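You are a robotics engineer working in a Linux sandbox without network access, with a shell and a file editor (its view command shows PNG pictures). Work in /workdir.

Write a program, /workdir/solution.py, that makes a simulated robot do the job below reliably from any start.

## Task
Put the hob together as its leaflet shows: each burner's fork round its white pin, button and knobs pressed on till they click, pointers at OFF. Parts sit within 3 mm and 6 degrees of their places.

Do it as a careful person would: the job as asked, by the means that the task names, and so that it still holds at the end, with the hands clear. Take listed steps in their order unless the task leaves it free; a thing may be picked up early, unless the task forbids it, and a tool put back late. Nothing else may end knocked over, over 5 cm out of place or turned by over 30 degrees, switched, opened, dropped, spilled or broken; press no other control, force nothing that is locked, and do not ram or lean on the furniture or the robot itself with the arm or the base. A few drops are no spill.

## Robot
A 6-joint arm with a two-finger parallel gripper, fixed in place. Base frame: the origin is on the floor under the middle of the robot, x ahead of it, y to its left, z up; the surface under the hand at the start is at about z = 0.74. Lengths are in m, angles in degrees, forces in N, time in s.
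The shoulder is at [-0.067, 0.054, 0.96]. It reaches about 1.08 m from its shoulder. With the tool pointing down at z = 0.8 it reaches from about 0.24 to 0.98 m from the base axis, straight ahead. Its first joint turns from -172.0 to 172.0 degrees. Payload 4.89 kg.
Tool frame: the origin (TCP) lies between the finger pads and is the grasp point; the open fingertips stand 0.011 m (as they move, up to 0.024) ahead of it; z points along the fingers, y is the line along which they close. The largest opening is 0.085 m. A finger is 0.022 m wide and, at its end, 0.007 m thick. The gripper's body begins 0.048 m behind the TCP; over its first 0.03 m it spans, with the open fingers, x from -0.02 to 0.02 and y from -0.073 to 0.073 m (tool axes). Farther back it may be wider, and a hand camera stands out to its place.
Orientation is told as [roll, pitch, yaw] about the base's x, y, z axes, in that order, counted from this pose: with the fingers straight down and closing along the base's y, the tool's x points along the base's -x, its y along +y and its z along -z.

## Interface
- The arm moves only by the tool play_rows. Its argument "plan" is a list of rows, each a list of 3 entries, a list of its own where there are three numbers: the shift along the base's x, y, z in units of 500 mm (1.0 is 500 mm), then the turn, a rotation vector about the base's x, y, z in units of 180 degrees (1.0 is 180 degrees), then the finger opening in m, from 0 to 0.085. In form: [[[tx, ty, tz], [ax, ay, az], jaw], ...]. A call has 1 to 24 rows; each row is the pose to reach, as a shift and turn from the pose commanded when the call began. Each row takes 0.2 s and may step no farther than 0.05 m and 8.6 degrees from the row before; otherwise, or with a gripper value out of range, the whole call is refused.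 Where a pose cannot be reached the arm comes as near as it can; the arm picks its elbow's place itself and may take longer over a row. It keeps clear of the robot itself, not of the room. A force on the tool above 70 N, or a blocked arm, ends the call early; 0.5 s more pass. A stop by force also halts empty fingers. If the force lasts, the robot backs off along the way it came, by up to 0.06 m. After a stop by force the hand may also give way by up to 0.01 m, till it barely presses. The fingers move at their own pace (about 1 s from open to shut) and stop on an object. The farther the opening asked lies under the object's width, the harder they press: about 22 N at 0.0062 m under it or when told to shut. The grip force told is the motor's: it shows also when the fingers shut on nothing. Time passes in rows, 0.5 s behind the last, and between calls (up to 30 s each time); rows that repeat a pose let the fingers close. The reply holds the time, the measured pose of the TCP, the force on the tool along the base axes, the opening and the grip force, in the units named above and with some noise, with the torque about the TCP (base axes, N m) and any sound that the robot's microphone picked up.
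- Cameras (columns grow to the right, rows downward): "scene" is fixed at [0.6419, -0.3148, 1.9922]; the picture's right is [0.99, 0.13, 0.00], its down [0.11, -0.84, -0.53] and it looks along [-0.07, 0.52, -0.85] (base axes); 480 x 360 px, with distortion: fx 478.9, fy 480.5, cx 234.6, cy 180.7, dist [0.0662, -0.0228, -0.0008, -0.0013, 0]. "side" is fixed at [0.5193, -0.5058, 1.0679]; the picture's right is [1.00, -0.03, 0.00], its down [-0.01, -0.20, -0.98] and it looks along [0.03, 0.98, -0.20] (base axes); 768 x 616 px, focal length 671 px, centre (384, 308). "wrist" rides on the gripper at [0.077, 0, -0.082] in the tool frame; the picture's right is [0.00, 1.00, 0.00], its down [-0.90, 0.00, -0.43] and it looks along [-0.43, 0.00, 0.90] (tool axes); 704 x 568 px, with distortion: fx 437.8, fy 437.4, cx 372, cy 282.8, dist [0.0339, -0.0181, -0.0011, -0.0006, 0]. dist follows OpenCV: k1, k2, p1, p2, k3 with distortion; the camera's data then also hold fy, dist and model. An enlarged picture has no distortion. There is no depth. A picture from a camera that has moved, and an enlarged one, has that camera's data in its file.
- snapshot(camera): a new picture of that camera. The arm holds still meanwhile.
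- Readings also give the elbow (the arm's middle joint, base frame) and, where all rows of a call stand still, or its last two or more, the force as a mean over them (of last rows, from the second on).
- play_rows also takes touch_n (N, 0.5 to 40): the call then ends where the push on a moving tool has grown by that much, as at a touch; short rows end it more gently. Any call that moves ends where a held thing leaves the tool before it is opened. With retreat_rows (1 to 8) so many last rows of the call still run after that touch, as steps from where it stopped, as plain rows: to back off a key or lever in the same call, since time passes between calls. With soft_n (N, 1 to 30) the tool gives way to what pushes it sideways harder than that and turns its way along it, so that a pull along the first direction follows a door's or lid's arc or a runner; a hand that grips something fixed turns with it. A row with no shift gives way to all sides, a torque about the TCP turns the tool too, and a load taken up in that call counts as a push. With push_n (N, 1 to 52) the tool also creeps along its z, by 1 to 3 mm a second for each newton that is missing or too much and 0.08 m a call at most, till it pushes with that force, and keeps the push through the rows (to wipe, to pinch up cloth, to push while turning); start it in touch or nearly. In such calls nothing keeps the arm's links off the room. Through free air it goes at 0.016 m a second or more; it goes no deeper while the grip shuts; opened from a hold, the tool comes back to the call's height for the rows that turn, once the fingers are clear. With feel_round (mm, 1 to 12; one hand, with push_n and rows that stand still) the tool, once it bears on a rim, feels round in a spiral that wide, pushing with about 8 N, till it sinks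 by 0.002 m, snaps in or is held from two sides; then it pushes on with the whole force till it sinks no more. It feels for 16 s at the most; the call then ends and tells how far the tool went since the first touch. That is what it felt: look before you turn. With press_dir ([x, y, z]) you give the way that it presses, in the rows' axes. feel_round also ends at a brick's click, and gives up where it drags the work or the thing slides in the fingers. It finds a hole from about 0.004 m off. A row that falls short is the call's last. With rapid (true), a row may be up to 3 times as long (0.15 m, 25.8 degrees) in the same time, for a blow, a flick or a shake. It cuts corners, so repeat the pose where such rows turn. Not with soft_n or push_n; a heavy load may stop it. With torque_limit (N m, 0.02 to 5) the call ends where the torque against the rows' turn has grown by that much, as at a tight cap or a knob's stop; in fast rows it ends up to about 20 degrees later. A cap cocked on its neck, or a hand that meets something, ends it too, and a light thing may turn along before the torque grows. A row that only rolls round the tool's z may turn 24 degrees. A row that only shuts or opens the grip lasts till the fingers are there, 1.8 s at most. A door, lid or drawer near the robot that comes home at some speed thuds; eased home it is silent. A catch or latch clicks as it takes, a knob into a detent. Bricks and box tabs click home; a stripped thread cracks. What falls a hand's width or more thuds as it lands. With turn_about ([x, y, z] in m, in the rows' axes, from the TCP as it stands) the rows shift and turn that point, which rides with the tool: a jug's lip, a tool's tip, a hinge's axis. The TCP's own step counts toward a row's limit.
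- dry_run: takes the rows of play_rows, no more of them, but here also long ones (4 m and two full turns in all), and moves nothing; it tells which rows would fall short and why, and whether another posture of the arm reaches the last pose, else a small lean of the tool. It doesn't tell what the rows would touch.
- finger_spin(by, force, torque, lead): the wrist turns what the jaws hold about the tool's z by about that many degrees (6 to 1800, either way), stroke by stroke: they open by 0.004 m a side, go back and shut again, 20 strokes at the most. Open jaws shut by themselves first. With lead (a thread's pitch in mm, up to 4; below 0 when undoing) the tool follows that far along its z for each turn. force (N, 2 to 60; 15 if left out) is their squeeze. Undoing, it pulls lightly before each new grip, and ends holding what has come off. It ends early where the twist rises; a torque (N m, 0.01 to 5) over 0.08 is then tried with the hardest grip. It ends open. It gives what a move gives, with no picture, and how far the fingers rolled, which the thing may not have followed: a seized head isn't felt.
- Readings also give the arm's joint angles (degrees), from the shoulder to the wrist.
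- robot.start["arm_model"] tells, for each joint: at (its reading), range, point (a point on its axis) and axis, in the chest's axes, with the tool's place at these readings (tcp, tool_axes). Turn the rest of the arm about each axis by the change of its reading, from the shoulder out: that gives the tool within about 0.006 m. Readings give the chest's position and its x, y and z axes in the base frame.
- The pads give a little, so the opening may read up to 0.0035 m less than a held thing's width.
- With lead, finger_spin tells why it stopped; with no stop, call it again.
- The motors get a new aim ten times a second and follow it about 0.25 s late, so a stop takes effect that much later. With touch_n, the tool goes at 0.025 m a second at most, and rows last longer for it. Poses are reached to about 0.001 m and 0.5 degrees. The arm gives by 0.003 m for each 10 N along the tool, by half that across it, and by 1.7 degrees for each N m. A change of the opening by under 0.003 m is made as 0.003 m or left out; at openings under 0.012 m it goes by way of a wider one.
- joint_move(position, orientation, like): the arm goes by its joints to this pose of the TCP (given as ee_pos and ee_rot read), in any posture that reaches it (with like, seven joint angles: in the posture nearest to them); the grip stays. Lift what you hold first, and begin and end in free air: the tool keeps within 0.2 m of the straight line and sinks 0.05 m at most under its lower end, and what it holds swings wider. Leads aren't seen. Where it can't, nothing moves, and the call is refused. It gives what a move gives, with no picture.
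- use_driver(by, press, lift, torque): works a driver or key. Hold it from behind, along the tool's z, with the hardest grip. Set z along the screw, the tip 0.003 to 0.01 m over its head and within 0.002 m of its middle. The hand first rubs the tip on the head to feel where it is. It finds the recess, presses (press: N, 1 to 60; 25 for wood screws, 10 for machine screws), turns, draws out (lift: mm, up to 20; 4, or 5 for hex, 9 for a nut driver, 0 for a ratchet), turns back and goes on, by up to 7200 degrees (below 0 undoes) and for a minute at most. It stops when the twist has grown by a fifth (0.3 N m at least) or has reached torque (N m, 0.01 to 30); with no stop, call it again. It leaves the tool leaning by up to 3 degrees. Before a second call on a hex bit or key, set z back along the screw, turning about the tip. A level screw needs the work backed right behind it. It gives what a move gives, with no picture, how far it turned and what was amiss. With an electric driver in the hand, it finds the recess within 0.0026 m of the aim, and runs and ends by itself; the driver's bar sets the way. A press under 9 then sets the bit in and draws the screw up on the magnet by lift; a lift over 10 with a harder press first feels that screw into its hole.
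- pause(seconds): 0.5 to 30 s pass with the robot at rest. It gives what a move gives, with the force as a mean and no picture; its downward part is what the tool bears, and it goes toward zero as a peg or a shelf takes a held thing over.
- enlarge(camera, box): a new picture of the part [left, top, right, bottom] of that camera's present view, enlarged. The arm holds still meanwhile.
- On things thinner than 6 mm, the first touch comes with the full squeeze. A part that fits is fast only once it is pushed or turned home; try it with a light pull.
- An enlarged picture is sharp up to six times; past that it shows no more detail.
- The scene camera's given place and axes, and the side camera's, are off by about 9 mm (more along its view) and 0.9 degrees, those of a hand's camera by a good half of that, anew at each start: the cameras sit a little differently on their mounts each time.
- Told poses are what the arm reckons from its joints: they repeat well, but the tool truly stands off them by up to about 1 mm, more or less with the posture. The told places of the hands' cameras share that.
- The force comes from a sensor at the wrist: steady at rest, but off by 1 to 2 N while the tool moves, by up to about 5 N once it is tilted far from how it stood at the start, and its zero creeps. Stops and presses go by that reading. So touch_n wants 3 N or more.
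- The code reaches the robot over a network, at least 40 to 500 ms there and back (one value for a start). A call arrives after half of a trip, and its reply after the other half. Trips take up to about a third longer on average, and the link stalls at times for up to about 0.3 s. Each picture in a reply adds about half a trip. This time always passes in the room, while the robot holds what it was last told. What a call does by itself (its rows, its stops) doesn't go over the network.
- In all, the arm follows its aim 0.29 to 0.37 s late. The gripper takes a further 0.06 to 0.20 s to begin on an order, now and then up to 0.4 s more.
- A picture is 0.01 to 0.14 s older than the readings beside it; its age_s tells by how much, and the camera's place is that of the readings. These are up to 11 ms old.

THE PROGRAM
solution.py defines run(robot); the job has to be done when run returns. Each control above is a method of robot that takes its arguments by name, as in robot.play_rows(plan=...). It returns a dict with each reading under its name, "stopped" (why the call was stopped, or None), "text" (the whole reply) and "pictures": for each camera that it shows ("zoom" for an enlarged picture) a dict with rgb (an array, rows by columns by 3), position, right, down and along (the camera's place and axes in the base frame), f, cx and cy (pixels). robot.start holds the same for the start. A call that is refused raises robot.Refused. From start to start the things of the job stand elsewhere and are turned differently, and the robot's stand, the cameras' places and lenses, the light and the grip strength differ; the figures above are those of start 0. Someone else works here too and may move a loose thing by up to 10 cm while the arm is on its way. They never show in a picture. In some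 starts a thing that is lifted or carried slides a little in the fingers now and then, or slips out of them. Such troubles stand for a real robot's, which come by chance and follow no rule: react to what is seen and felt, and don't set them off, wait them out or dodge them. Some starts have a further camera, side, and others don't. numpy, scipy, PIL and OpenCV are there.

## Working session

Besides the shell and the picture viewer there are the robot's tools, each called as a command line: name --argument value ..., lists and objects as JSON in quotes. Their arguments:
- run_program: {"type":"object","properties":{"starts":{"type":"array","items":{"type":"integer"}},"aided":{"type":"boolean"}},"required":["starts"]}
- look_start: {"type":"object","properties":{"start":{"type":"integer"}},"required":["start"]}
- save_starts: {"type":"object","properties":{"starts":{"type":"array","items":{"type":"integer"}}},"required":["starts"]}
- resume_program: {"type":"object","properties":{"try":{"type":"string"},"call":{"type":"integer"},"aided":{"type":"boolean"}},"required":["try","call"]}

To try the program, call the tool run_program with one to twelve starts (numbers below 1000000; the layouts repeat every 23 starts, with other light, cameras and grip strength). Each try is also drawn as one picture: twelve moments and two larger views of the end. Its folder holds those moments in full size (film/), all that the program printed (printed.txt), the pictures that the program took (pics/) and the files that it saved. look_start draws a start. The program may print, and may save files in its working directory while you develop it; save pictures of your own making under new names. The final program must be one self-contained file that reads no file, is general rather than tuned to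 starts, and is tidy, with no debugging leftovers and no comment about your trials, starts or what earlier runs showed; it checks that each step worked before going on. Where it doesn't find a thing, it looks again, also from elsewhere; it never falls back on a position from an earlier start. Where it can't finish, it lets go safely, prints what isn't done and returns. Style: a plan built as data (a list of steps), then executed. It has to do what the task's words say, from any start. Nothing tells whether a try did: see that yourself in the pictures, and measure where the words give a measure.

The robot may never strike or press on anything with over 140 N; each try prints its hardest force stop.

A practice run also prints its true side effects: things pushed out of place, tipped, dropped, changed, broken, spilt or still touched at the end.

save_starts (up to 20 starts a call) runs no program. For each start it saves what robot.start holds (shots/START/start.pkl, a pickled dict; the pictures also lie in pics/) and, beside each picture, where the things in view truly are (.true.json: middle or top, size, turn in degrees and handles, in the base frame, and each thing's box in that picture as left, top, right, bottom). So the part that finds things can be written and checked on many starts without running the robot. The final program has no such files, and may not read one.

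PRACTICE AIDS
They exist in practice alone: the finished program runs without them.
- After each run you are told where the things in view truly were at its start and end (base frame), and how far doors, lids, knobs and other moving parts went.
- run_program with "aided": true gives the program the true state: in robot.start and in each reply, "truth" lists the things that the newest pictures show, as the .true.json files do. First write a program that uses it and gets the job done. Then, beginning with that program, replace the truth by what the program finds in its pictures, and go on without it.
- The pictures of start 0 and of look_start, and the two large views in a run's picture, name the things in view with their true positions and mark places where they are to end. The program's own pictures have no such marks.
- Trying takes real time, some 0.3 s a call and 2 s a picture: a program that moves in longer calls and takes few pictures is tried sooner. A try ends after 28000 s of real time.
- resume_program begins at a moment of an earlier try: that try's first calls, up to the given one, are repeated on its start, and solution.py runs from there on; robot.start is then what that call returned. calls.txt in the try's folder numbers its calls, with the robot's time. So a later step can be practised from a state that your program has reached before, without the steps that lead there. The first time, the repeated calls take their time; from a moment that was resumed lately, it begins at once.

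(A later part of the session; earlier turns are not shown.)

run_program --starts '[18,23,26,27,28,29,30,31,32,33,34,35]'

```text
start 18: the program ran to its end; ended at 442 s after 273 calls; force stops 0; side effects: none; picture: runs/020_start18/film.png
truly, at the start (base frame, m): tabletop hob middle [0.463, 0.624, 0.783], turned -44.0 degrees; small burner base middle [0.624, 0.218, 0.751], turned -43.0 degrees; small flame ring middle [0.058, 0.847, 0.748], turned -147.0 degrees; small burner cap middle [0.161, 0.713, 0.747], turned 79.0 degrees; pan support middle [0.361, 0.966, 0.766], turned -108.0 degrees; large burner base middle [0.242, 0.757, 0.751], turned -44.0 degrees; large flame ring middle [0.565, 0.287, 0.748], turned 177.0 degrees; large burner cap middle [0.702, 0.15, 0.747], turned -58.0 degrees; pan support middle [0.739, 0.429, 0.766], turned -92.0 degrees; hob knob middle [0.281, 0.542, 0.753], turned 12.0 degrees; hob knob middle [0.46, 0.345, 0.753], turned 145.0 degrees; igniter button middle [0.308, 0.454, 0.748], turned 42.0 degrees
truly, at the end (base frame, m): tabletop hob middle [0.463, 0.624, 0.783], turned -44.0 degrees; small burner base middle [0.422, 0.708, 0.806], turned -43.0 degrees; small flame ring middle [0.418, 0.703, 0.82], turned -177.0 degrees; small burner cap middle [0.418, 0.702, 0.83], turned 55.0 degrees; pan support middle [0.417, 0.703, 0.821], turned -44.0 degrees; large burner base middle [0.549, 0.585, 0.806], turned -44.0 degrees; large flame ring middle [0.545, 0.581, 0.82], turned -154.0 degrees; large burner cap middle [0.545, 0.581, 0.83], turned -13.0 degrees; pan support middle [0.544, 0.58, 0.821], turned -134.0 degrees; hob knob middle [0.332, 0.614, 0.809], turned -44.0 degrees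; hob knob middle [0.459, 0.492, 0.809], turned -44.0 degrees; igniter button middle [0.396, 0.553, 0.804], turned 43.0 degrees; hob leaflet middle [0.704, 0.837, 0.873], turned -47.0 degrees
small burner cap: the part left the fingers
The hob is assembled.
real 431 cpu 45

start 23: the program ran to its end; ended at 524 s after 301 calls; force stops 0; side effects: none; picture: runs/020_start23/film.png
truly, at the start (base frame, m): tabletop hob middle [0.599, 0.531, 0.783], turned -138.0 degrees; small burner base middle [0.6, 0.257, 0.751], turned 79.0 degrees; small flame ring middle [0.236, 0.802, 0.748], turned -166.0 degrees; small burner cap middle [0.333, 0.567, 0.747], turned -163.0 degrees; pan support middle [0.379, 0.901, 0.766], turned -51.0 degrees; large burner base middle [0.139, 0.661, 0.751], turned -157.0 degrees; large flame ring middle [0.819, 0.152, 0.748], turned -64.0 degrees; large burner cap middle [0.715, 0.285, 0.747], turned 25.0 degrees; pan support middle [0.853, 0.384, 0.766], turned -117.0 degrees; hob knob middle [0.37, 0.434, 0.753], turned -163.0 degrees; hob knob middle [0.449, 0.341, 0.753], turned 85.0 degrees; igniter button middle [0.423, 0.398, 0.748], turned -47.0 degrees
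truly, at the end (base frame, m): tabletop hob middle [0.599, 0.531, 0.783], turned -138.0 degrees; small burner base middle [0.686, 0.565, 0.806], turned -138.0 degrees; small flame ring middle [0.681, 0.571, 0.82], turned 82.0 degrees; small burner cap middle [0.681, 0.571, 0.83], turned 148.0 degrees; pan support middle [0.551, 0.453, 0.821], turned -138.0 degrees; large burner base middle [0.554, 0.448, 0.806], turned -138.0 degrees; large flame ring middle [0.55, 0.453, 0.82], turned -69.0 degrees; large burner cap middle [0.55, 0.453, 0.83], turned 7.0 degrees; pan support middle [0.681, 0.571, 0.821], turned -138.0 degrees; hob knob middle [0.599, 0.662, 0.809], turned -140.0 degrees; hob knob middle [0.468, 0.545, 0.809], turned -138.0 degrees; igniter button middle [0.533, 0.604, 0.804], turned -34.0 degrees; hob leaflet middle [0.78, 0.78, 0.873], turned -45.0 degrees
small flame ring: the part left the fingers
left knob: the part left the fingers
The hob is assembled.
real 525 cpu 65

start 26: the program ran to its end; ended at 467 s after 285 calls; force stops 0; side effects: none; picture: runs/020_start26/film.png
truly, at the start (base frame, m): tabletop hob middle [0.491, 0.569, 0.783], turned -49.0 degrees; small burner base middle [0.468, 0.268, 0.751], turned 131.0 degrees; small flame ring middle [0.374, 0.794, 0.748], turned 174.0 degrees; small burner cap middle [0.196, 0.738, 0.747], turned -160.0 degrees; pan support middle [0.26, 0.874, 0.766], turned 47.0 degrees; large burner base middle [0.361, 0.408, 0.751], turned -137.0 degrees; large flame ring middle [0.59, 0.123, 0.748], turned 91.0 degrees; large burner cap middle [0.684, 0.161, 0.747], turned 18.0 degrees; pan support middle [0.743, 0.309, 0.766], turned -40.0 degrees; hob knob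 middle [0.214, 0.633, 0.753], turned -156.0 degrees; hob knob middle [0.43, 0.336, 0.753], turned 97.0 degrees; igniter button middle [0.263, 0.475, 0.748], turned 7.0 degrees
truly, at the end (base frame, m): tabletop hob middle [0.491, 0.569, 0.783], turned -49.0 degrees; small burner base middle [0.458, 0.656, 0.806], turned -49.0 degrees; small flame ring middle [0.452, 0.651, 0.82], turned -144.0 degrees; small burner cap middle [0.452, 0.651, 0.83], turned -167.0 degrees; pan support middle [0.452, 0.651, 0.821], turned 41.0 degrees; large burner base middle [0.573, 0.523, 0.806], turned -49.0 degrees; large flame ring middle [0.567, 0.519, 0.82], turned 132.0 degrees; large burner cap middle [0.568, 0.519, 0.83], turned 63.0 degrees; pan support middle [0.568, 0.519, 0.821], turned -49.0 degrees; hob knob middle [0.36, 0.571, 0.809], turned -49.0 degrees; hob knob middle [0.475, 0.438, 0.809], turned -49.0 degrees; igniter button middle [0.417, 0.504, 0.804], turned 3.0 degrees; hob leaflet middle [0.711, 0.722, 0.873], turned -44.0 degrees
large burner base: the part is no longer as it was
The hob is assembled.
real 482 cpu 56

start 27: the program ran to its end; ended at 428 s after 260 calls; force stops 0; side effects: none; picture: runs/020_start27/film.png
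truly, at the start (base frame, m): tabletop hob middle [0.485, 0.632, 0.783], turned -48.0 degrees; small burner base middle [0.671, 0.328, 0.751], turned 127.0 degrees; small flame ring middle [0.149, 0.851, 0.748], turned -75.0 degrees; small burner cap middle [0.165, 0.626, 0.747], turned 112.0 degrees; pan support middle [0.317, 0.933, 0.766], turned 14.0 degrees; large burner base middle [0.093, 0.713, 0.751], turned -154.0 degrees; large flame ring middle [0.68, 0.161, 0.748], turned 52.0 degrees; large burner cap middle [0.538, 0.315, 0.747], turned -30.0 degrees; pan support middle [0.811, 0.463, 0.766], turned -153.0 degrees; hob knob middle [0.258, 0.547, 0.753], turned -133.0 degrees; hob knob middle [0.433, 0.413, 0.753], turned -120.0 degrees; igniter button middle [0.334, 0.481, 0.748], turned -35.0 degrees
truly, at the end (base frame, m): tabletop hob middle [0.485, 0.632, 0.783], turned -48.0 degrees; small burner base middle [0.449, 0.719, 0.806], turned -48.0 degrees; small flame ring middle [0.444, 0.714, 0.82], turned -93.0 degrees; small burner cap middle [0.444, 0.714, 0.83], turned 108.0 degrees; pan support middle [0.445, 0.714, 0.821], turned 43.0 degrees; large burner base middle [0.568, 0.589, 0.806], turned -48.0 degrees; large flame ring middle [0.563, 0.584, 0.82], turned 96.0 degrees; large burner cap middle [0.563, 0.585, 0.83], turned -2.0 degrees; pan support middle [0.563, 0.585, 0.821], turned 132.0 degrees; hob knob middle [0.353, 0.631, 0.809], turned -49.0 degrees; hob knob middle [0.472, 0.501, 0.809], turned -47.0 degrees; igniter button middle [0.413, 0.566, 0.804], turned -38.0 degrees; hob leaflet middle [0.694, 0.826, 0.873], turned -38.0 degrees
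The hob is assembled.
real 470 cpu 55

start 28: the program ran to its end; ended at 506 s after 267 calls; force stops 0; side effects: none; picture: runs/020_start28/film.png
truly, at the start (base frame, m): tabletop hob middle [0.605, 0.571, 0.783], turned -136.0 degrees; small burner base middle [0.752, 0.452, 0.751], turned 87.0 degrees; small flame ring middle [0.372, 0.702, 0.748], turned 120.0 degrees; small burner cap middle [0.483, 0.751, 0.747], turned -45.0 degrees; pan support middle [0.341, 0.87, 0.766], turned 164.0 degrees; large burner base middle [0.255, 0.632, 0.751], turned 132.0 degrees; large flame ring middle [0.751, 0.207, 0.748], turned 154.0 degrees; large burner cap middle [0.661, 0.325, 0.747], turned -56.0 degrees; pan support middle [0.861, 0.341, 0.766], turned -33.0 degrees; hob knob middle [0.364, 0.595, 0.753], turned 7.0 degrees; hob knob middle [0.57, 0.256, 0.753], turned -169.0 degrees; igniter button middle [0.492, 0.374, 0.748], turned -52.0 degrees
truly, at the end (base frame, m): tabletop hob middle [0.605, 0.571, 0.783], turned -136.0 degrees; small burner base middle [0.69, 0.608, 0.806], turned -136.0 degrees; small flame ring middle [0.685, 0.614, 0.82], turned 44.0 degrees; small burner cap middle [0.685, 0.613, 0.83], turned -103.0 degrees; pan support middle [0.558, 0.491, 0.821], turned 134.0 degrees; large burner base middle [0.563, 0.487, 0.806], turned -136.0 degrees; large flame ring middle [0.559, 0.492, 0.82], turned 149.0 degrees; large burner cap middle [0.558, 0.492, 0.83], turned -75.0 degrees; pan support middle [0.686, 0.613, 0.821], turned -46.0 degrees; hob knob middle [0.6, 0.702, 0.809], turned -136.0 degrees; hob knob middle [0.473, 0.581, 0.809], turned -135.0 degrees; igniter button middle [0.537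, 0.641, 0.804], turned -52.0 degrees; hob leaflet middle [0.785, 0.841, 0.873], turned -44.0 degrees
large burner base: the part is no longer as it was
The hob is assembled.
real 480 cpu 54

start 29: the program ran to its end; ended at 408 s after 247 calls; force stops 0; side effects: none; picture: runs/020_start29/film.png
truly, at the start (base frame, m): tabletop hob middle [0.519, 0.673, 0.783], turned -36.0 degrees; small burner base middle [0.7, 0.339, 0.751], turned 71.0 degrees; small flame ring middle [0.067, 0.822, 0.748], turned 73.0 degrees; small burner cap middle [0.097, 0.728, 0.747], turned 7.0 degrees; pan support middle [0.297, 0.98, 0.766], turned -171.0 degrees; large burner base middle [0.209, 0.758, 0.751], turned -32.0 degrees; large flame ring middle [0.546, 0.306, 0.748], turned 70.0 degrees; large burner cap middle [0.636, 0.403, 0.747], turned 32.0 degrees; pan support middle [0.825, 0.432, 0.766], turned 56.0 degrees; hob knob middle [0.233, 0.613, 0.753], turned 77.0 degrees; hob knob middle [0.444, 0.438, 0.753], turned 138.0 degrees; igniter button middle [0.42, 0.492, 0.748], turned 75.0 degrees
truly, at the end (base frame, m): tabletop hob middle [0.519, 0.673, 0.783], turned -36.0 degrees; small burner base middle [0.468, 0.751, 0.806], turned -36.0 degrees; small flame ring middle [0.463, 0.746, 0.82], turned 54.0 degrees; small burner cap middle [0.463, 0.745, 0.83], turned -12.0 degrees; pan support middle [0.463, 0.746, 0.821], turned 144.0 degrees; large burner base middle [0.609, 0.647, 0.806], turned -37.0 degrees; large flame ring middle [0.605, 0.641, 0.82], turned 92.0 degrees; large burner cap middle [0.606, 0.641, 0.83], turned 51.0 degrees; pan support middle [0.605, 0.641, 0.821], turned 54.0 degrees; hob knob middle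 [0.39, 0.646, 0.809], turned -37.0 degrees; hob knob middle [0.532, 0.542, 0.809], turned -36.0 degrees; igniter button middle [0.461, 0.594, 0.804], turned 70.0 degrees; hob leaflet middle [0.747, 0.836, 0.873], turned -46.0 degrees
The hob is assembled.
real 459 cpu 54

start 30: the program ran to its end; ended at 441 s after 271 calls; force stops 0; side effects: none; picture: runs/020_start30/film.png
truly, at the start (base frame, m): tabletop hob middle [0.53, 0.672, 0.783], turned -45.0 degrees; small burner base middle [0.601, 0.398, 0.751], turned -63.0 degrees; small flame ring middle [0.164, 0.944, 0.748], turned 180.0 degrees; small burner cap middle [0.21, 0.853, 0.747], turned 89.0 degrees; pan support middle [0.369, 0.968, 0.766], turned -8.0 degrees; large burner base middle [0.231, 0.74, 0.751], turned 3.0 degrees; large flame ring middle [0.716, 0.414, 0.748], turned 167.0 degrees; large burner cap middle [0.649, 0.326, 0.747], turned 20.0 degrees; pan support middle [0.807, 0.533, 0.766], turned 145.0 degrees; hob knob middle [0.29, 0.616, 0.753], turned -51.0 degrees; hob knob middle [0.484, 0.445, 0.753], turned -57.0 degrees; igniter button middle [0.389, 0.566, 0.748], turned 19.0 degrees
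truly, at the end (base frame, m): tabletop hob middle [0.53, 0.672, 0.783], turned -45.0 degrees; small burner base middle [0.491, 0.757, 0.806], turned -45.0 degrees; small flame ring middle [0.485, 0.752, 0.82], turned 152.0 degrees; small burner cap middle [0.485, 0.752, 0.83], turned 56.0 degrees; pan support middle [0.486, 0.752, 0.821], turned 45.0 degrees; large burner base middle [0.615, 0.632, 0.806], turned -45.0 degrees; large flame ring middle [0.61, 0.628, 0.82], turned -165.0 degrees; large burner cap middle [0.611, 0.627, 0.83], turned 49.0 degrees; pan support middle [0.61, 0.628, 0.821], turned 135.0 degrees; hob knob middle [0.399, 0.665, 0.809], turned -45.0 degrees; hob knob middle [0.523, 0.54, 0.809], turned -45.0 degrees; igniter button middle [0.461, 0.603, 0.804], turned 19.0 degrees; hob leaflet middle [0.757, 0.902, 0.873], turned -44.0 degrees
large burner base: the part left the fingers
The hob is assembled.
real 478 cpu 54

start 31: the program ran to its end; ended at 461 s after 249 calls; force stops 0; side effects: none; picture: runs/020_start31/film.png
truly, at the start (base frame, m): tabletop hob middle [0.631, 0.618, 0.783], turned -45.0 degrees; small burner base middle [0.676, 0.282, 0.751], turned -159.0 degrees; small flame ring middle [0.223, 0.88, 0.748], turned 107.0 degrees; small burner cap middle [0.323, 0.763, 0.747], turned 138.0 degrees; pan support middle [0.487, 0.909, 0.766], turned 9.0 degrees; large burner base middle [0.326, 0.601, 0.751], turned -37.0 degrees; large flame ring middle [0.768, 0.223, 0.748], turned -155.0 degrees; large burner cap middle [0.731, 0.358, 0.747], turned -122.0 degrees; pan support middle [0.914, 0.436, 0.766], turned 71.0 degrees; hob knob middle [0.41, 0.542, 0.753], turned -99.0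 degrees; hob knob middle [0.595, 0.331, 0.753], turned 159.0 degrees; igniter button middle [0.629, 0.38, 0.748], turned 18.0 degrees
truly, at the end (base frame, m): tabletop hob middle [0.631, 0.618, 0.783], turned -45.0 degrees; small burner base middle [0.591, 0.703, 0.806], turned -45.0 degrees; small flame ring middle [0.586, 0.698, 0.82], turned 76.0 degrees; small burner cap middle [0.587, 0.698, 0.83], turned 122.0 degrees; pan support middle [0.587, 0.699, 0.821], turned -45.0 degrees; large burner base middle [0.716, 0.578, 0.806], turned -45.0 degrees; large flame ring middle [0.71, 0.573, 0.82], turned -127.0 degrees; large burner cap middle [0.711, 0.573, 0.83], turned -98.0 degrees; pan support middle [0.711, 0.574, 0.821], turned 45.0 degrees; hob knob middle [0.499, 0.612, 0.809], turned -45.0 degrees; hob knob middle [0.623, 0.487, 0.809], turned -45.0 degrees; igniter button middle [0.561, 0.549, 0.804], turned 4.0 degrees; hob leaflet middle [0.851, 0.851, 0.873], turned -45.0 degrees
The hob is assembled.
real 446 cpu 49

start 32: the program ran to its end; ended at 483 s after 289 calls; force stops 0; side effects: none; picture: runs/020_start32/film.png
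truly, at the start (base frame, m): tabletop hob middle [0.412, 0.7, 0.783], turned -52.0 degrees; small burner base middle [0.431, 0.373, 0.751], turned 173.0 degrees; small flame ring middle [0.199, 0.632, 0.748], turned -37.0 degrees; small burner cap middle [0.1, 0.855, 0.747], turned 11.0 degrees; pan support middle [0.183, 0.984, 0.766], turned -88.0 degrees; large burner base middle [-0.004, 0.921, 0.751], turned -169.0 degrees; large flame ring middle [0.54, 0.29, 0.748], turned -39.0 degrees; large burner cap middle [0.502, 0.441, 0.747], turned -41.0 degrees; pan support middle [0.699, 0.419, 0.766], turned -18.0 degrees; hob knob middle [0.107, 0.7, 0.753], turned -125.0 degrees; hob knob middle [0.359, 0.486, 0.753], turned 145.0 degrees; igniter button middle [0.302, 0.548, 0.748], turned 115.0 degrees
truly, at the end (base frame, m): tabletop hob middle [0.412, 0.7, 0.783], turned -52.0 degrees; small burner base middle [0.383, 0.789, 0.806], turned -52.0 degrees; small flame ring middle [0.377, 0.784, 0.82], turned -45.0 degrees; small burner cap middle [0.377, 0.785, 0.83], turned -10.0 degrees; pan support middle [0.377, 0.784, 0.821], turned -52.0 degrees; large burner base middle [0.492, 0.651, 0.806], turned -52.0 degrees; large flame ring middle [0.487, 0.646, 0.82], turned 1.0 degrees; large burner cap middle [0.486, 0.647, 0.83], turned -19.0 degrees; pan support middle [0.486, 0.647, 0.821], turned 38.0 degrees; hob knob middle [0.28, 0.708, 0.809], turned -51.0 degrees; hob knob middle [0.39, 0.57, 0.809], turned -52.0 degrees; igniter button middle [0.335, 0.639, 0.804], turned 121.0 degrees; hob leaflet middle [0.539, 1.0, 0.873], turned -49.0 degrees
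large burner base: the part left the fingers
large burner base: the part is no longer as it was
The hob is assembled.
real 465 cpu 54

start 33: the program ran to its end; ended at 408 s after 248 calls; force stops 0; side effects: none; picture: runs/020_start33/film.png
truly, at the start (base frame, m): tabletop hob middle [0.617, 0.635, 0.783], turned -47.0 degrees; small burner base middle [0.723, 0.222, 0.751], turned -99.0 degrees; small flame ring middle [0.206, 0.935, 0.748], turned -68.0 degrees; small burner cap middle [0.325, 0.729, 0.747], turned 125.0 degrees; pan support middle [0.489, 0.939, 0.766], turned 50.0 degrees; large burner base middle [0.367, 0.602, 0.751], turned -6.0 degrees; large flame ring middle [0.804, 0.174, 0.748], turned -20.0 degrees; large burner cap middle [0.679, 0.338, 0.747], turned 140.0 degrees; pan support middle [0.915, 0.5, 0.766], turned 142.0 degrees; hob knob middle [0.469, 0.513, 0.753], turned -76.0 degrees; hob knob middle [0.559, 0.384, 0.753], turned 69.0 degrees; igniter button middle [0.544, 0.466, 0.748], turned -102.0 degrees
truly, at the end (base frame, m): tabletop hob middle [0.617, 0.635, 0.783], turned -47.0 degrees; small burner base middle [0.58, 0.721, 0.806], turned -47.0 degrees; small flame ring middle [0.575, 0.717, 0.82], turned -102.0 degrees; small burner cap middle [0.575, 0.716, 0.83], turned 108.0 degrees; pan support middle [0.576, 0.716, 0.821], turned 43.0 degrees; large burner base middle [0.699, 0.592, 0.806], turned -47.0 degrees; large flame ring middle [0.694, 0.587, 0.82], turned 6.0 degrees; large burner cap middle [0.695, 0.587, 0.83], turned 151.0 degrees; pan support middle [0.695, 0.587, 0.821], turned 132.0 degrees; hob knob middle [0.485, 0.633, 0.809], turned -47.0 degrees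; hob knob middle [0.604, 0.504, 0.809], turned -48.0 degrees; igniter button middle [0.545, 0.568, 0.804], turned -91.0 degrees; hob leaflet middle [0.851, 0.851, 0.873], turned -45.0 degrees
The hob is assembled.
real 450 cpu 50

start 34: the program ran to its end; ended at 471 s after 255 calls; force stops 0; side effects: none; picture: runs/020_start34/film.png
truly, at the start (base frame, m): tabletop hob middle [0.513, 0.59, 0.783], turned 44.0 degrees; small burner base middle [0.72, 0.197, 0.751], turned 43.0 degrees; small flame ring middle [0.152, 0.763, 0.748], turned -25.0 degrees; small burner cap middle [0.413, 0.743, 0.747], turned 108.0 degrees; pan support middle [0.249, 0.979, 0.766], turned -44.0 degrees; large burner base middle [0.078, 0.854, 0.751], turned 97.0 degrees; large flame ring middle [0.521, 0.226, 0.748], turned -83.0 degrees; large burner cap middle [0.631, 0.349, 0.747], turned -24.0 degrees; pan support middle [0.784, 0.459, 0.766], turned 100.0 degrees; hob knob middle [0.282, 0.69, 0.753], turned -9.0 degrees; hob knob middle [0.437, 0.345, 0.753], turned -121.0 degrees; igniter button middle [0.366, 0.423, 0.748], turned -121.0 degrees
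truly, at the end (base frame, m): tabletop hob middle [0.513, 0.59, 0.783], turned 44.0 degrees; small burner base middle [0.428, 0.551, 0.806], turned 45.0 degrees; small flame ring middle [0.434, 0.546, 0.82], turned -113.0 degrees; small burner cap middle [0.433, 0.546, 0.83], turned 18.0 degrees; pan support middle [0.559, 0.67, 0.821], turned -136.0 degrees; large burner base middle [0.554, 0.675, 0.806], turned 45.0 degrees; large flame ring middle [0.559, 0.669, 0.82], turned -100.0 degrees; large burner cap middle [0.559, 0.67, 0.83], turned -40.0 degrees; pan support middle [0.433, 0.547, 0.821], turned 44.0 degrees; hob knob middle [0.645, 0.581, 0.809], turned 44.0 degrees; hob knob middle [0.519, 0.458, 0.809], turned 45.0 degrees; igniter button middle [0.582, 0.52, 0.804], turned -135.0 degrees; hob leaflet middle [0.685, 0.859, 0.873], turned -48.0 degrees
The hob is assembled.
real 456 cpu 48

start 35: the program ran to its end; ended at 441 s after 275 calls; force stops 0; side effects: none; picture: runs/020_start35/film.png
truly, at the start (base frame, m): tabletop hob middle [0.563, 0.642, 0.783], turned -41.0 degrees; small burner base middle [0.605, 0.308, 0.751], turned -125.0 degrees; small flame ring middle [0.115, 0.819, 0.748], turned 119.0 degrees; small burner cap middle [0.233, 0.81, 0.747], turned -80.0 degrees; pan support middle [0.295, 0.977, 0.766], turned -3.0 degrees; large burner base middle [0.28, 0.72, 0.751], turned -6.0 degrees; large flame ring middle [0.702, 0.286, 0.748], turned 37.0 degrees; large burner cap middle [0.695, 0.399, 0.747], turned -50.0 degrees; pan support middle [0.939, 0.536, 0.766], turned -53.0 degrees; hob knob middle [0.342, 0.594, 0.753], turned 175.0 degrees; hob knob middle [0.555, 0.361, 0.753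], turned -98.0 degrees; igniter button middle [0.484, 0.443, 0.748], turned 50.0 degrees
truly, at the end (base frame, m): tabletop hob middle [0.563, 0.642, 0.783], turned -41.0 degrees; small burner base middle [0.518, 0.724, 0.806], turned -41.0 degrees; small flame ring middle [0.514, 0.719, 0.82], turned 93.0 degrees; small burner cap middle [0.514, 0.719, 0.83], turned -106.0 degrees; pan support middle [0.513, 0.719, 0.821], turned 49.0 degrees; large burner base middle [0.65, 0.607, 0.806], turned -42.0 degrees; large flame ring middle [0.645, 0.602, 0.82], turned 71.0 degrees; large burner cap middle [0.645, 0.602, 0.83], turned -32.0 degrees; pan support middle [0.645, 0.602, 0.821], turned -41.0 degrees; hob knob middle [0.432, 0.627, 0.809], turned -40.0 degrees; hob knob middle [0.564, 0.51, 0.809], turned -41.0 degrees; igniter button middle [0.498, 0.568, 0.804], turned 70.0 degrees; hob leaflet middle [0.773, 0.888, 0.873], turned -48.0 degrees
large flame ring: the part left the fingers
The hob is assembled.
real 447 cpu 49
```

```bash
cd /workdir; ls; ls dev; cat dev/build.sh; wc -l dev/p*.py; cat dev/p1_geom.py dev/p2_models.py
```

```text
__pycache__
dev
dev_v1
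dev_v2
pics
runs
shots
solution.py
start0
all.py
ba2.py
ba_hob.py
base.py
build.sh
chk.py
col.py
dev_tail.py
e1.py
e2.py
e3.py
e4.py
hobfit.py
kin.py
mont.py
p1_geom.py
p2_models.py
p3_vision.py
p4_find.py
p5_arm.py
p6_scene.py
p7_job.py
rp.py
shapefit.py
sol.py
t.py
t_any.py
t_block.py
t_cen.py
t_off.py
tum.py
vis0.py
x3.npy
x_drop.py
x_dry.py
x_flip.py
x_misc.py
x_tumble.py
x_under.py
#!/bin/bash
cd /workdir
cat dev/p1_geom.py dev/p2_models.py dev/p3_vision.py dev/p4_find.py dev/p5_arm.py dev/p6_scene.py dev/p7_job.py > dev/all.py
if [ "$1" = final ]; then grep -v '# DEV$' dev/all.py > solution.py; else cat dev/all.py dev/dev_tail.py > solution.py; fi
cat dev/all.py dev/dev_tail.py > dev/sol.py
python3 -m py_compile solution.py
  101 dev/p1_geom.py
  212 dev/p2_models.py
  207 dev/p3_vision.py
  217 dev/p4_find.py
  233 dev/p5_arm.py
  165 dev/p6_scene.py
  625 dev/p7_job.py
 1760 total
"""Assemble the tabletop hob as its leaflet shows.

Order: burner bases, flame rings, caps, igniter button, knobs, pan supports.
Every pose is measured by fitting a shape model to the edges in the wrist
camera's pictures; that camera is calibrated on the hob at the start.
Lengths are in metres, angles in degrees unless a rotation vector is meant.
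"""
import copy
import re
from dataclasses import dataclass
from functools import lru_cache
from itertools import islice

import cv2
import numpy as np
from scipy.optimize import least_squares
from scipy.spatial.transform import Rotation

MM = 0.001
UP = np.array([0.0, 0.0, 1.0])


# ---------------------------------------------------------------- geometry

def frame(position=(0, 0, 0), rotation=np.eye(3)):
    pose = np.eye(4)
    pose[:3, :3], pose[:3, 3] = rotation, position
    return pose


def turn(axis, degrees):
    return Rotation.from_euler(axis, degrees, degrees=True).as_matrix()


def upright(position, yaw=0.0):
    return frame(position, turn("z", yaw))


def spun(yaw):
    return upright((0, 0, 0), yaw)


def twist(six):
    return frame(six[:3], cv2.Rodrigues(np.asarray(six[3:], float))[0])


def apply(pose, points):
    return np.asarray(points, float) @ pose[:3, :3].T + pose[:3, 3]


def raised(pose, height):
    return frame(UP * height) @ pose


def inverse(pose):
    return np.linalg.inv(pose)


def wrap(angle, period=360.0):
    return (angle + period / 2) % period - period / 2


def heading(vector):
    return float(np.degrees(np.arctan2(vector[1], vector[0])))


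def direction(angle):
    return turn("z", angle)[:, 0]


def lean(pose):
    return float(np.degrees(np.arccos(np.clip(pose[2, 2], -1, 1))))


def flat_distance(a, b):
    return float(np.hypot(*(a[:2, 3] - b[:2, 3])))


def circle(radius, z, centre=(0, 0), count=48):
    a = np.arange(count) * 2 * np.pi / count
    return np.c_[centre[0] + radius * np.cos(a), centre[1] + radius * np.sin(a), np.full(count, z)]


def lathe(profile, centre=(0, 0), count=48):
    return np.vstack([circle(r, z, centre, count) for r, z in profile])


def box(xs, ys, zs):
    return np.array([(x, y, z) for x in xs for y in ys for z in zs], float)


def line_marks(corners, per_side=1):
    """Points and tangents along a closed outline that runs anticlockwise."""
    corners = np.asarray(corners, float)
    sides = np.roll(corners, -1, axis=0) - corners
    shares = (np.arange(per_side) + 1.0) / (per_side + 1) if per_side > 1 else [0.0]
    points = np.vstack([corners + s * sides for s in shares])
    if per_side == 1:
        sides = sides + np.roll(sides, 1, axis=0)
    return points, np.tile(sides, (len(shares), 1))


# ------------------------------------------------- shapes (written in mm)

# Colour steps met when an edge is crossed outwards, as weights of red, green and blue.
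DARK_INSIDE = (0, 1, 0)
LIGHT_INSIDE = (0, -1, 0)
RED_INSIDE = (-0.6, 1, 0)
BRASS_INSIDE = (-0.5, 0, 1)
ANY_CHANGE = (0, 0, 0)


class Shape:
    """Convex solids, whose joint outline is looked for, and marks that show from above or from below."""

    def __init__(self, solids, step=None, marks=(), below=(), spacing=1.5):
        self.solids = [s * MM for s in solids]
        self.outlined = step is not None
        self.step = step
        self.marks = [(points * MM, tangents * MM * side, kind, side)
                      for side, group in ((1, marks), (-1, below)) for (points, tangents), kind in group]
        self.spacing = spacing * MM


def rim(radius, z, step=ANY_CHANGE, count=48):
    return line_marks(circle(radius, z, count=count)), step


class Grip:
    """A way to hold a part: the width between the fingers, the fingertips' lowest height, the height
    and radius at which they bear, and the hand's possible yaws."""

    def __init__(self, width, lowest, bearing, yaws, radius=0.0, most_tilt=21, drawback=0.0):
        self.width, self.lowest, self.bearing, self.radius = width * MM, lowest * MM, bearing * MM, radius * MM
        self.yaws, self.most_tilt, self.drawback = yaws, most_tilt, drawback


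@dataclass(eq=False)
class Kind:
    """A kind of part. Its origin is the middle of its underside; x is its fork, pointer or arm."""
    name: str
    radius: float
    height: float
    shape: Shape
    colour: str
    patch: tuple            # height, then the rings that show the colour and those that don't
    grips: list
    hub: Shape = None       # the round portion alone
    near: Shape = None      # with the details that show only from close by
    whole: Shape = None     # with the underside, for a part that may lie anyhow
    period: float = 0.0     # the turn after which it looks the same; 0 if round
    probes: tuple = None    # points that tell its turn: inside, beside, colour weights

    def __post_init__(self):
        self.radius, self.height = self.radius * MM, self.height * MM
        self.hub, self.near, self.whole = (shape or self.shape for shape in (self.hub, self.near, self.whole))
        self.centre = UP * self.height / 2
        self.points = np.vstack(self.shape.solids)
        self.overhang = self.radius + self.grips[0].radius      # how far it reaches out from the fingers


def burner_base(name, r):
    body = [lathe([(r, 9), (r, 21.5)]), lathe([(r - 11.3, 0), (r - 10.3, 1), (r - 10.3, 9)], count=24)]
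    rims, below = [rim(r, 21.5, count=64), rim(8, 16.7, DARK_INSIDE, 32)], [rim(r, 9, count=64), rim(r - 10.7, 0.3)]
    prongs, prong_tops = [], []
    for a, b in ((3.85, 7), (-7, -3.85)):
        points, tangents = line_marks([(r + 5, a, 16.5), (r + 13.7, a, 16.5), (r + 13.7, b, 16.5), (r + 5, b, 16.5)], 5)
        keep = points[:, 0] > r + 5.1
        prong_tops.append(((points[keep], tangents[keep]), ANY_CHANGE))
        prongs.append(box((r - 2, r + 13.7), (a, b), (9, 16.5)))
    fork = box(np.arange(r - 2, r + 15, 4), (-7, 7), (9, 16.5))
    along = (r + 7, r + 9, r + 11, r + 13)
    probes = box(along, (-5.4, 5.4), (16.5,)), box(along, (-10.5, 0, 10.5), (16.5,)), (1, -0.6, 0)
    grip = Grip(2 * r, 11, 16.5, [a + b for a in (0, 180) for b in range(-36, 37, 12)])
    return Kind(name, r, 21.5, Shape(body + [fork], None, rims + prong_tops), "dark", (17, [(0, 7)], [(10, 16)]), [grip],
                hub=Shape(body, ANY_CHANGE, rims, below, 3.0), whole=Shape(body + prongs, ANY_CHANGE, rims, below, 2.0),
                period=360, probes=probes)


def flame_ring(name, r):
    body, spigot = lathe([(r, 4.75), (r, 16)]), lathe([(r - 6.2, 0), (r - 5.2, 1), (r - 5.2, 4.75)], count=24)
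    return Kind(name, r, 16, Shape([body], BRASS_INSIDE), "brass", (12, [(0, r - 2)], [(r + 3, r + 7)]),
                [Grip(2 * r, 6.3, 11, [0])],
                near=Shape([body], BRASS_INSIDE, [rim(r, 16, count=72)], spacing=2.0),
                whole=Shape([body, spigot], BRASS_INSIDE, [rim(r, 16), rim(r - 5, 16)], [rim(r, 4.75), rim(r - 5.6, 0.3)]))


def burner_cap(name, r):
    body = lathe([(r, 4), (r, 11.4), (0.7 * r, 12.5), (0.3 * r, 13.3)])
    spigot = lathe([(r - 7.5, 0), (r - 7, 4)], count=24)
    return Kind(name, r, 13.5, Shape([body], DARK_INSIDE), "dark", (9, [(r - 12, r - 1)], [(r + 3, r + 8)]),
                [Grip(2 * r, 3, 7.7, [0])],
                near=Shape([body], ANY_CHANGE, [rim(r, 11.4, DARK_INSIDE, 96)], spacing=2.5),
                whole=Shape([body, spigot], DARK_INSIDE, [], [rim(r - 7.5, 0)]))


def igniter_button():
    body = [lathe([(10, 0), (10, 15), (8, 17)], count=32)]
    return Kind("igniter button", 10, 17, Shape(body, RED_INSIDE, spacing=1.0), "red", (9, [(0, 9)], [(15, 20)]),
                [Grip(20, 4, 9.5, [0])], whole=Shape(body, RED_INSIDE, [], [rim(4.3, 0, (1, 0, 0), 24)], 1.0))


def hob_knob():
    disc = lathe([(17.55, 0), (17.55, 10.4), (16, 12)])
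    bar = np.vstack([box((-15.5 + a, 15.5 - a), (-5.9 + b, 5.9 - b), (12, 27.4 - c))
                     for a, b, c in ((0, 1.5, 1.5), (1.5, 0, 1.5), (1.5, 1.5, 0), (0.65, 0.65, 0.65))])
    pointer = line_marks([(14, 0, 27.4), (0.9, 3.8, 27.4), (0.9, -3.8, 27.4)], 8)
    probes = box((3, 5, 7, 9), (-1, 1), (27.4,)), box((-9, -5, -2), (-2, 2), (27.4,)), (0, 1, 0)
    grips = [Grip(12.7, 13, 20, [0, 180]), Grip(35, 3, 7, range(0, 360, 30), most_tilt=14, drawback=3)]
    return Kind("knob", 17.5, 27.4, Shape([disc, bar], DARK_INSIDE, [(pointer, LIGHT_INSIDE)]), "dark",
                (8, [(0, 16)], [(23, 29)]), grips, hub=Shape([disc], DARK_INSIDE), period=360, probes=probes)


def pan_support():
    count = 36
    hoops = lathe([(66, 9.7), (66, 19.7), (74.2, 9.7), (74.2, 19.7)], count=count).reshape(4, count, 3)
    ring = [np.vstack([hoops[:, k], hoops[:, (k + 1) % count]]) for k in range(count)]
    arm = [box((26.3, 74.2), (-2.7, 2.7), (44.3, 52.3)), box((65.8, 74.2), (-2.7, 2.7), (19.7, 52.3)),
           lathe([(3.2, 0), (4.2, 1), (4.2, 9.7)], (70, 0), 12)]
    quarters = [turn("z", 90 * k).T for k in range(4)]
    along = np.arange(30, 62, 4)
    probes = (np.vstack([box(along, (0,), (48,)) @ q for q in quarters]),
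              np.vstack([box(along, (-12, 12), (48,)) @ q for q in quarters]), (0, -1, 0))
    shape = Shape(ring + [solid @ q for q in quarters for solid in arm], DARK_INSIDE, spacing=3.5)
    return Kind("pan support", 74.2, 52.3, shape, "dark", (15, [(67, 73)], [(54, 60), (81, 86)]),
                [Grip(5.6, 34, 48.3, [0, 180], radius=41, most_tilt=42)],
                hub=Shape(ring, DARK_INSIDE, spacing=3.5), period=90, probes=probes)


SMALL_BASE, LARGE_BASE = burner_base("small burner base", 23), burner_base("large burner base", 29)
SMALL_RING, LARGE_RING = flame_ring("small flame ring", 22), flame_ring("large flame ring", 28)
SMALL_CAP, LARGE_CAP = burner_cap("small burner cap", 23), burner_cap("large burner cap", 29)
BUTTON, KNOB, SUPPORT = igniter_button(), hob_knob(), pan_support()
KINDS = (SMALL_BASE, LARGE_BASE, SMALL_RING, LARGE_RING, SMALL_CAP, LARGE_CAP, BUTTON, KNOB, SUPPORT)

# The hob's origin is on its top, midway between the burners; y points to the pins and to OFF.
TABLE_Z = 0.74
HOB_HEIGHT = 0.055
HOB_X, HOB_Y = (-180, 180), (-155, 85)
SMALL, LARGE, CONTROLS = -88, 88, -123
DISCS = ((SMALL, 49), (LARGE, 55))
SOCKETS = [(x + a, b) for x in (SMALL, LARGE) for a in (-49.5, 49.5) for b in (-49.5, 49.5)]
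POSTS = ([((SMALL, 0), 25, 11.5), ((LARGE, 0), 31, 11.5), ((SMALL, 32), 2.5, 31), ((LARGE, 38), 2.5, 31),
          ((SMALL, CONTROLS), 3, 10), ((0, CONTROLS), 4, 9), ((LARGE, CONTROLS), 3, 10),
          ((130, 90), 6, -18), ((130, 101), 6, -18)]
         + [(at, 9.5, 4.6) for at in SOCKETS])
HOB = Shape([lathe([(9.5, 0), (9.05, 4.55)], at, 24) for at in SOCKETS], DARK_INSIDE,
            [(line_marks(circle(r, 0, (x, 0), 72)), DARK_INSIDE) for x, r in DISCS], spacing=3.0)
HOB_BODY = box(HOB_X, HOB_Y, (-HOB_HEIGHT / MM, 0)) * MM

FULLY_OPEN = 0.085


def fingertip(opening):
    """How far the fingertips stand ahead of the TCP; they swing on a link."""
    return np.sqrt(0.057 ** 2 - (opening / 2 - 0.006) ** 2) - 0.0329


def gripper_solids(opening, margin=0.0):
    """Pads, fingers, knuckles and body, in the tool frame."""
    tip, inner, m = fingertip(opening) / MM + margin, opening / 2 / MM, margin
    solids = [box((-20, 20), (-40, 40), (-48, -90))]
    for side in (1, -1):
        pad = box((-11 - m, 11 + m), (inner - m, inner + 7.5 + m), (tip, tip - 38))
        finger = box((-8 - m, 8 + m), (inner, inner + 12.5 + m), (tip - 6, tip - 42))
        knuckle = np.vstack([box((-15 - m, 15 + m), (inner - m, inner + 14), (tip - 37,)),
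                             box((-15 - m, 15 + m), (inner + 31 + m,), (tip - 43,)),
                             box((-20, 20), (6, 64 + inner / 4), (-70,))])
        solids += [solid * (1, side, 1) for solid in (pad, finger, knuckle)]
    return [solid * MM for solid in solids]


@lru_cache(maxsize=None)
def gripper_points(opening):
    """Points all over the gripper, its camera and its mount, for clearance checks."""
    camera = np.array([(x, y, z) for x, z in ((92, -74), (62, -87), (99, -97), (73, -112)) for y in (-16, 16)])
    solids = gripper_solids(opening) + [camera * MM, box((-56,), (-18, 18), (-72, -114)) * MM]
    shares = np.linspace(0, 1, 5)[:, None, None]
    points = [lathe([(39, z) for z in (-95, -125, -155, -185)], count=16) * MM]
    for solid in solids:
        first, second = np.triu_indices(len(solid), 1)
        points.append((solid[first] * shares + solid[second] * (1 - shares)).reshape(-1, 3))
    return np.unique(np.vstack(points).round(4), axis=0)


# -------------------------------------------------------------------- plan

@dataclass(eq=False)
class Step:
    label: str
    kind: Kind
    seat: tuple             # x, y, z (mm) and turn of the part in the hob's frame
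    lead_in: float          # mm above the seat at which the part is still free
    pushes: tuple = (5, 12)  # N, tried one after another until the part is home
    clicks: bool = False

    def place(self, hob):
        return hob @ upright(np.array(self.seat[:3]) * MM, self.seat[3])


PLAN = [
    Step("small burner base", SMALL_BASE, (SMALL, 0, 0, 90), 22),
    Step("large burner base", LARGE_BASE, (LARGE, 0, 0, 90), 22),
    Step("small flame ring", SMALL_RING, (SMALL, 0, 17, 0), 5),
    Step("large flame ring", LARGE_RING, (LARGE, 0, 17, 0), 5),
    Step("small burner cap", SMALL_CAP, (SMALL, 0, 28.6, 0), 5),
    Step("large burner cap", LARGE_CAP, (LARGE, 0, 28.6, 0), 5),
    Step("igniter button", BUTTON, (0, CONTROLS, -0.5, 0), 10, (5, 10, 14), clicks=True),
    Step("left knob", KNOB, (SMALL, CONTROLS, 0, 90), 10, (5, 12, 20, 30), clicks=True),
    Step("right knob", KNOB, (LARGE, CONTROLS, 0, 90), 10, (5, 12, 20, 30), clicks=True),
    Step("pan support of the small burner", SUPPORT, (SMALL, 0, 0, 45), 5),
    Step("pan support of the large burner", SUPPORT, (LARGE, 0, 0, 45), 5),
]
```

```bash
cd /workdir; cat dev/p3_vision.py
```

```text
# ------------------------------------------------------------------ vision

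class View:
    """One picture with its camera; `pose` has the columns right, down, along."""

    def __init__(self, picture):
        self.rgb = picture["rgb"].astype(np.float32)
        self.focal = np.array([picture["f"], picture.get("fy", picture["f"])], float)
        self.centre = np.array([picture["cx"], picture["cy"]], float)
        self.dist = np.array(picture.get("dist", np.zeros(5)), float)
        axes = np.array([picture["right"], picture["down"], picture["along"]], float).T
        self.told = frame(picture["position"], Rotation.from_matrix(axes).as_matrix())
        self.pose = self.told
        self.joints = None
        self.hand = None
        self.hidden = np.zeros(self.rgb.shape[:2], np.uint8)

    def project(self, points):
        q = (np.asarray(points) - self.pose[:3, 3]) @ self.pose[:3, :3]
        depth = np.maximum(q[..., 2], 0.005)
        x, y = q[..., 0] / depth, q[..., 1] / depth
        k1, k2, p1, p2, k3 = self.dist
        r = np.minimum(x * x + y * y, 1.6)
        gain = 1 + r * (k1 + r * (k2 + r * k3))
        bent = np.stack([x * gain + 2 * p1 * x * y + p2 * (r + 2 * x * x),
                         y * gain + 2 * p2 * x * y + p1 * (r + 2 * y * y)], -1)
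        return bent * self.focal + self.centre

    def ground(self, pixel, z):
        """The point at height z that a pixel shows."""
        matrix = np.array([[self.focal[0], 0, self.centre[0]], [0, self.focal[1], self.centre[1]], [0, 0, 1]])
        flat = cv2.undistortPoints(np.array(pixel, float).reshape(1, 1, 2), matrix, self.dist).ravel()
        ray = self.pose[:3, :3] @ np.r_[flat, 1]
        return self.pose[:3, 3] + ray * (z - self.pose[2, 3]) / min(ray[2], -0.02)

    def scale(self, point):
        """Pixels per metre at a point."""
        return self.focal[0] / max((point - self.pose[:3, 3]) @ self.pose[:3, 2], 0.02)

    def shows(self, pixels, margin=3):
        rows, cols = self.hidden.shape
        inside = ((pixels >= margin) & (pixels < np.array([cols, rows]) - 1 - margin)).all(-1)
        return inside & (lookup(self.hidden, pixels) == 0)

    def silhouette(self, solids, pose=np.eye(4)):
        mask = np.zeros(self.hidden.shape, np.uint8)
        for solid in solids:
            fill_hull(mask, self.project(apply(pose, solid)))
        return mask

    def sample(self, pixels, image=None):
        pixels = np.asarray(pixels, np.float32)
        grid = pixels if pixels.ndim == 3 else pixels[None]
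        values = cv2.remap(self.rgb if image is None else image, grid[..., 0], grid[..., 1],
                           cv2.INTER_LINEAR, borderMode=cv2.BORDER_REPLICATE)
        return values if pixels.ndim == 3 else values[0]


def lookup(mask, pixels):
    at = np.rint(np.clip(pixels, 0, np.array(mask.shape[::-1]) - 1)).astype(int)
    return mask[at[..., 1], at[..., 0]]


def fill_hull(mask, pixels):
    fixed = np.rint(np.clip(pixels, -4000, 4000) * 16).astype(np.int32)
    cv2.fillConvexPoly(mask, cv2.convexHull(fixed), 1, cv2.LINE_8, 4)


def outline(view, solids, pose, spacing):
    """Model points on the outline of a union of convex solids, with outward normals."""
    mask = view.silhouette(solids, pose)
    points, normals = [], []
    for solid in solids:
        pixels = view.project(apply(pose, solid))
        hull = cv2.convexHull(np.clip(pixels, -4000, 4000).astype(np.float32), returnPoints=False).ravel()
        following = np.roll(hull, -1)
        sides = pixels[following] - pixels[hull]
        lengths = np.linalg.norm(sides, axis=1) + 1e-9
        ends = np.cumsum(lengths)
        count = int(np.clip(ends[-1] / spacing, 4, 200))
        along = (np.arange(count) + 0.5) * ends[-1] / count
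        side = np.minimum(np.searchsorted(ends, along), len(hull) - 1)
        share = (1 - (ends[side] - along) / lengths[side])[:, None]
        points.append(solid[hull[side]] * (1 - share) + solid[following[side]] * share)
        normals.append(np.c_[sides[side, 1], -sides[side, 0]] / lengths[side, None])
    points, normals = np.vstack(points), np.vstack(normals)
    pixels = view.project(apply(pose, points))
    free = (lookup(mask, pixels + 2.0 * normals) == 0) & (lookup(mask, pixels + 4.0 * normals) == 0)
    return points[free], normals[free]


def model_edges(view, shape, pose):
    """Visible model points, their outward normals and the colour step expected across them."""
    groups = []
    if shape.outlined:
        spacing = max(2.0, shape.spacing * view.scale(pose[:3, 3]))
        groups.append((*outline(view, shape.solids, pose, spacing), shape.step))
    sight = view.pose[:3, 3] - pose[:3, 3]
    for points, tangents, step, side in shape.marks:
        if side * pose[:3, 2] @ sight < 0.25 * np.linalg.norm(sight):
            continue
        along = view.project(apply(pose, points + 0.01 * tangents)) - view.project(apply(pose, points))
        along /= np.linalg.norm(along, axis=1)[:, None] + 1e-12
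        groups.append((points, np.c_[-along[:, 1], along[:, 0]], step))
    if not groups:
        return np.zeros((0, 3)), np.zeros((0, 2)), np.zeros((0, 3)), 0.0
    points = np.vstack([g[0] for g in groups])
    normals = np.vstack([g[1] for g in groups])
    steps = np.vstack([np.tile(g[2], (len(g[0]), 1)) for g in groups])
    seen = view.shows(view.project(apply(pose, points)))
    return points[seen], normals[seen], steps[seen], float(seen.mean()) if len(seen) else 0.0


def find_edges(view, pixels, normals, steps, reach):
    """The strongest colour step within `reach` pixels along each normal, and its strength.

    A step of all zeros stands for a change of colour of any kind."""
    offsets = np.arange(-np.ceil(reach) - 1.5, np.ceil(reach) + 1.6, 0.5)
    across = np.c_[-normals[:, 1], normals[:, 0]]
    line = pixels[:, None] + offsets[None, :, None] * normals[:, None]
    profile = sum(view.sample(line + k * across[:, None]) for k in (-1, 0, 1)) / 3
    change = profile[:, 4:] - profile[:, :-4]
    offsets = offsets[2:-2]
    strength = np.where(steps.any(1)[:, None], np.einsum("nkc,nc->nk", change, steps),
                        np.linalg.norm(change, axis=2) / 1.5)
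    peak = (strength[:, 1:-1] >= strength[:, :-2]) & (strength[:, 1:-1] >= strength[:, 2:])
    merit = peak * np.maximum(strength[:, 1:-1], 0) * np.exp(-0.7 * (offsets[1:-1] / reach) ** 2)
    best, row = merit.argmax(1) + 1, np.arange(len(pixels))
    a, b, c = strength[row, best - 1], strength[row, best], strength[row, best + 1]
    offset = offsets[best] + 0.25 * np.clip((a - c) / np.minimum(a - 2 * b + c, -1e-6), -1, 1)
    return pixels + offset[:, None] * normals, np.where(merit.max(1) > 0, b, 0.0)


MIN_EDGE = 5.0


class Match:
    """A shape's edges in one picture, each paired with the picture's edge within `reach` mm of it."""

    def __init__(self, view, shape, pose, reach):
        points, normals, steps, self.seen = model_edges(view, shape, pose)
        scale = view.scale(pose[:3, 3]) * MM
        reach = max(reach * scale, 1.5)
        found, strength = np.zeros((0, 2)), np.zeros(0)
        if len(points):
            found, strength = find_edges(view, view.project(apply(pose, points)), normals, steps, reach)
        good = strength > MIN_EDGE
        self.view, self.sought = view, len(points)
        self.points, self.normals, self.found = points[good], normals[good], found[good]
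        self.trust = np.clip(strength[good] / np.median(strength[good]), 0.1, 1.0) if good.any() else np.zeros(0)
        self.noise, self.tolerance = max(0.35, reach / 4), max(0.8, 0.35 * scale)

    def misses(self, pose):
        """Pixels between the model's edges and the picture's."""
        return ((self.view.project(apply(pose, self.points)) - self.found) * self.normals).sum(1)

    def keep_agreeing(self, pose):
        agree = np.abs(self.misses(pose)) < self.tolerance
        self.points, self.normals, self.found = self.points[agree], self.normals[agree], self.found[agree]
        return int(agree.sum())


@dataclass
class Fit:
    pose: np.ndarray
    score: float = 0.0      # the share of the visible edges that agree with the pictures
    seen: float = 0.0       # the share of the edges that are visible
    matches: list = None


def fit_shape(views, shape, guess, slack, reaches, about=None):
    """Refine a pose from the edges in pictures.

    `slack` holds the spread allowed (mm, degrees) along and about the axes of `about`, by default
    the shape's own; `reaches` are the search distances in mm, from coarse to fine."""
    spread = np.r_[np.array(slack[:3]) * MM, np.radians(slack[3:])]
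    about = guess if about is None else about
    rest = inverse(about) @ guess

    def misses(y):
        moved = about @ twist(y * spread) @ rest
        return np.concatenate([match.misses(moved) for match in matches])

    x, pose = np.zeros(6), guess
    for reach in (*reaches, reaches[-1]):
        matches = [Match(view, shape, pose, reach) for view in views]
        seen = float(np.mean([match.seen for match in matches]))
        trust = np.concatenate([match.trust for match in matches])
        if len(trust) < 10:
            return Fit(pose, 0.0, seen)
        noise = np.concatenate([np.full(len(match.trust), match.noise) for match in matches])
        miss = misses(x)
        slopes = np.stack([(misses(x + 1e-3 * e) - miss) / 1e-3 for e in np.eye(6)], 1)
        for _ in range(5):
            weight = trust / noise ** 2 / (1 + (miss / noise) ** 2) ** 1.5 / 3
            normal = slopes.T @ (slopes * weight[:, None]) + np.eye(6)
            x = x - np.linalg.solve(normal, slopes.T @ (weight * miss) + x)
            miss = misses(x)
        pose = about @ twist(x * spread) @ rest
    score = sum(match.keep_agreeing(pose) for match in matches) / sum(match.sought for match in matches)
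    return Fit(pose, score, seen, matches)


def best_fit(fits):
    return max(fits, key=lambda fit: fit.score)
```

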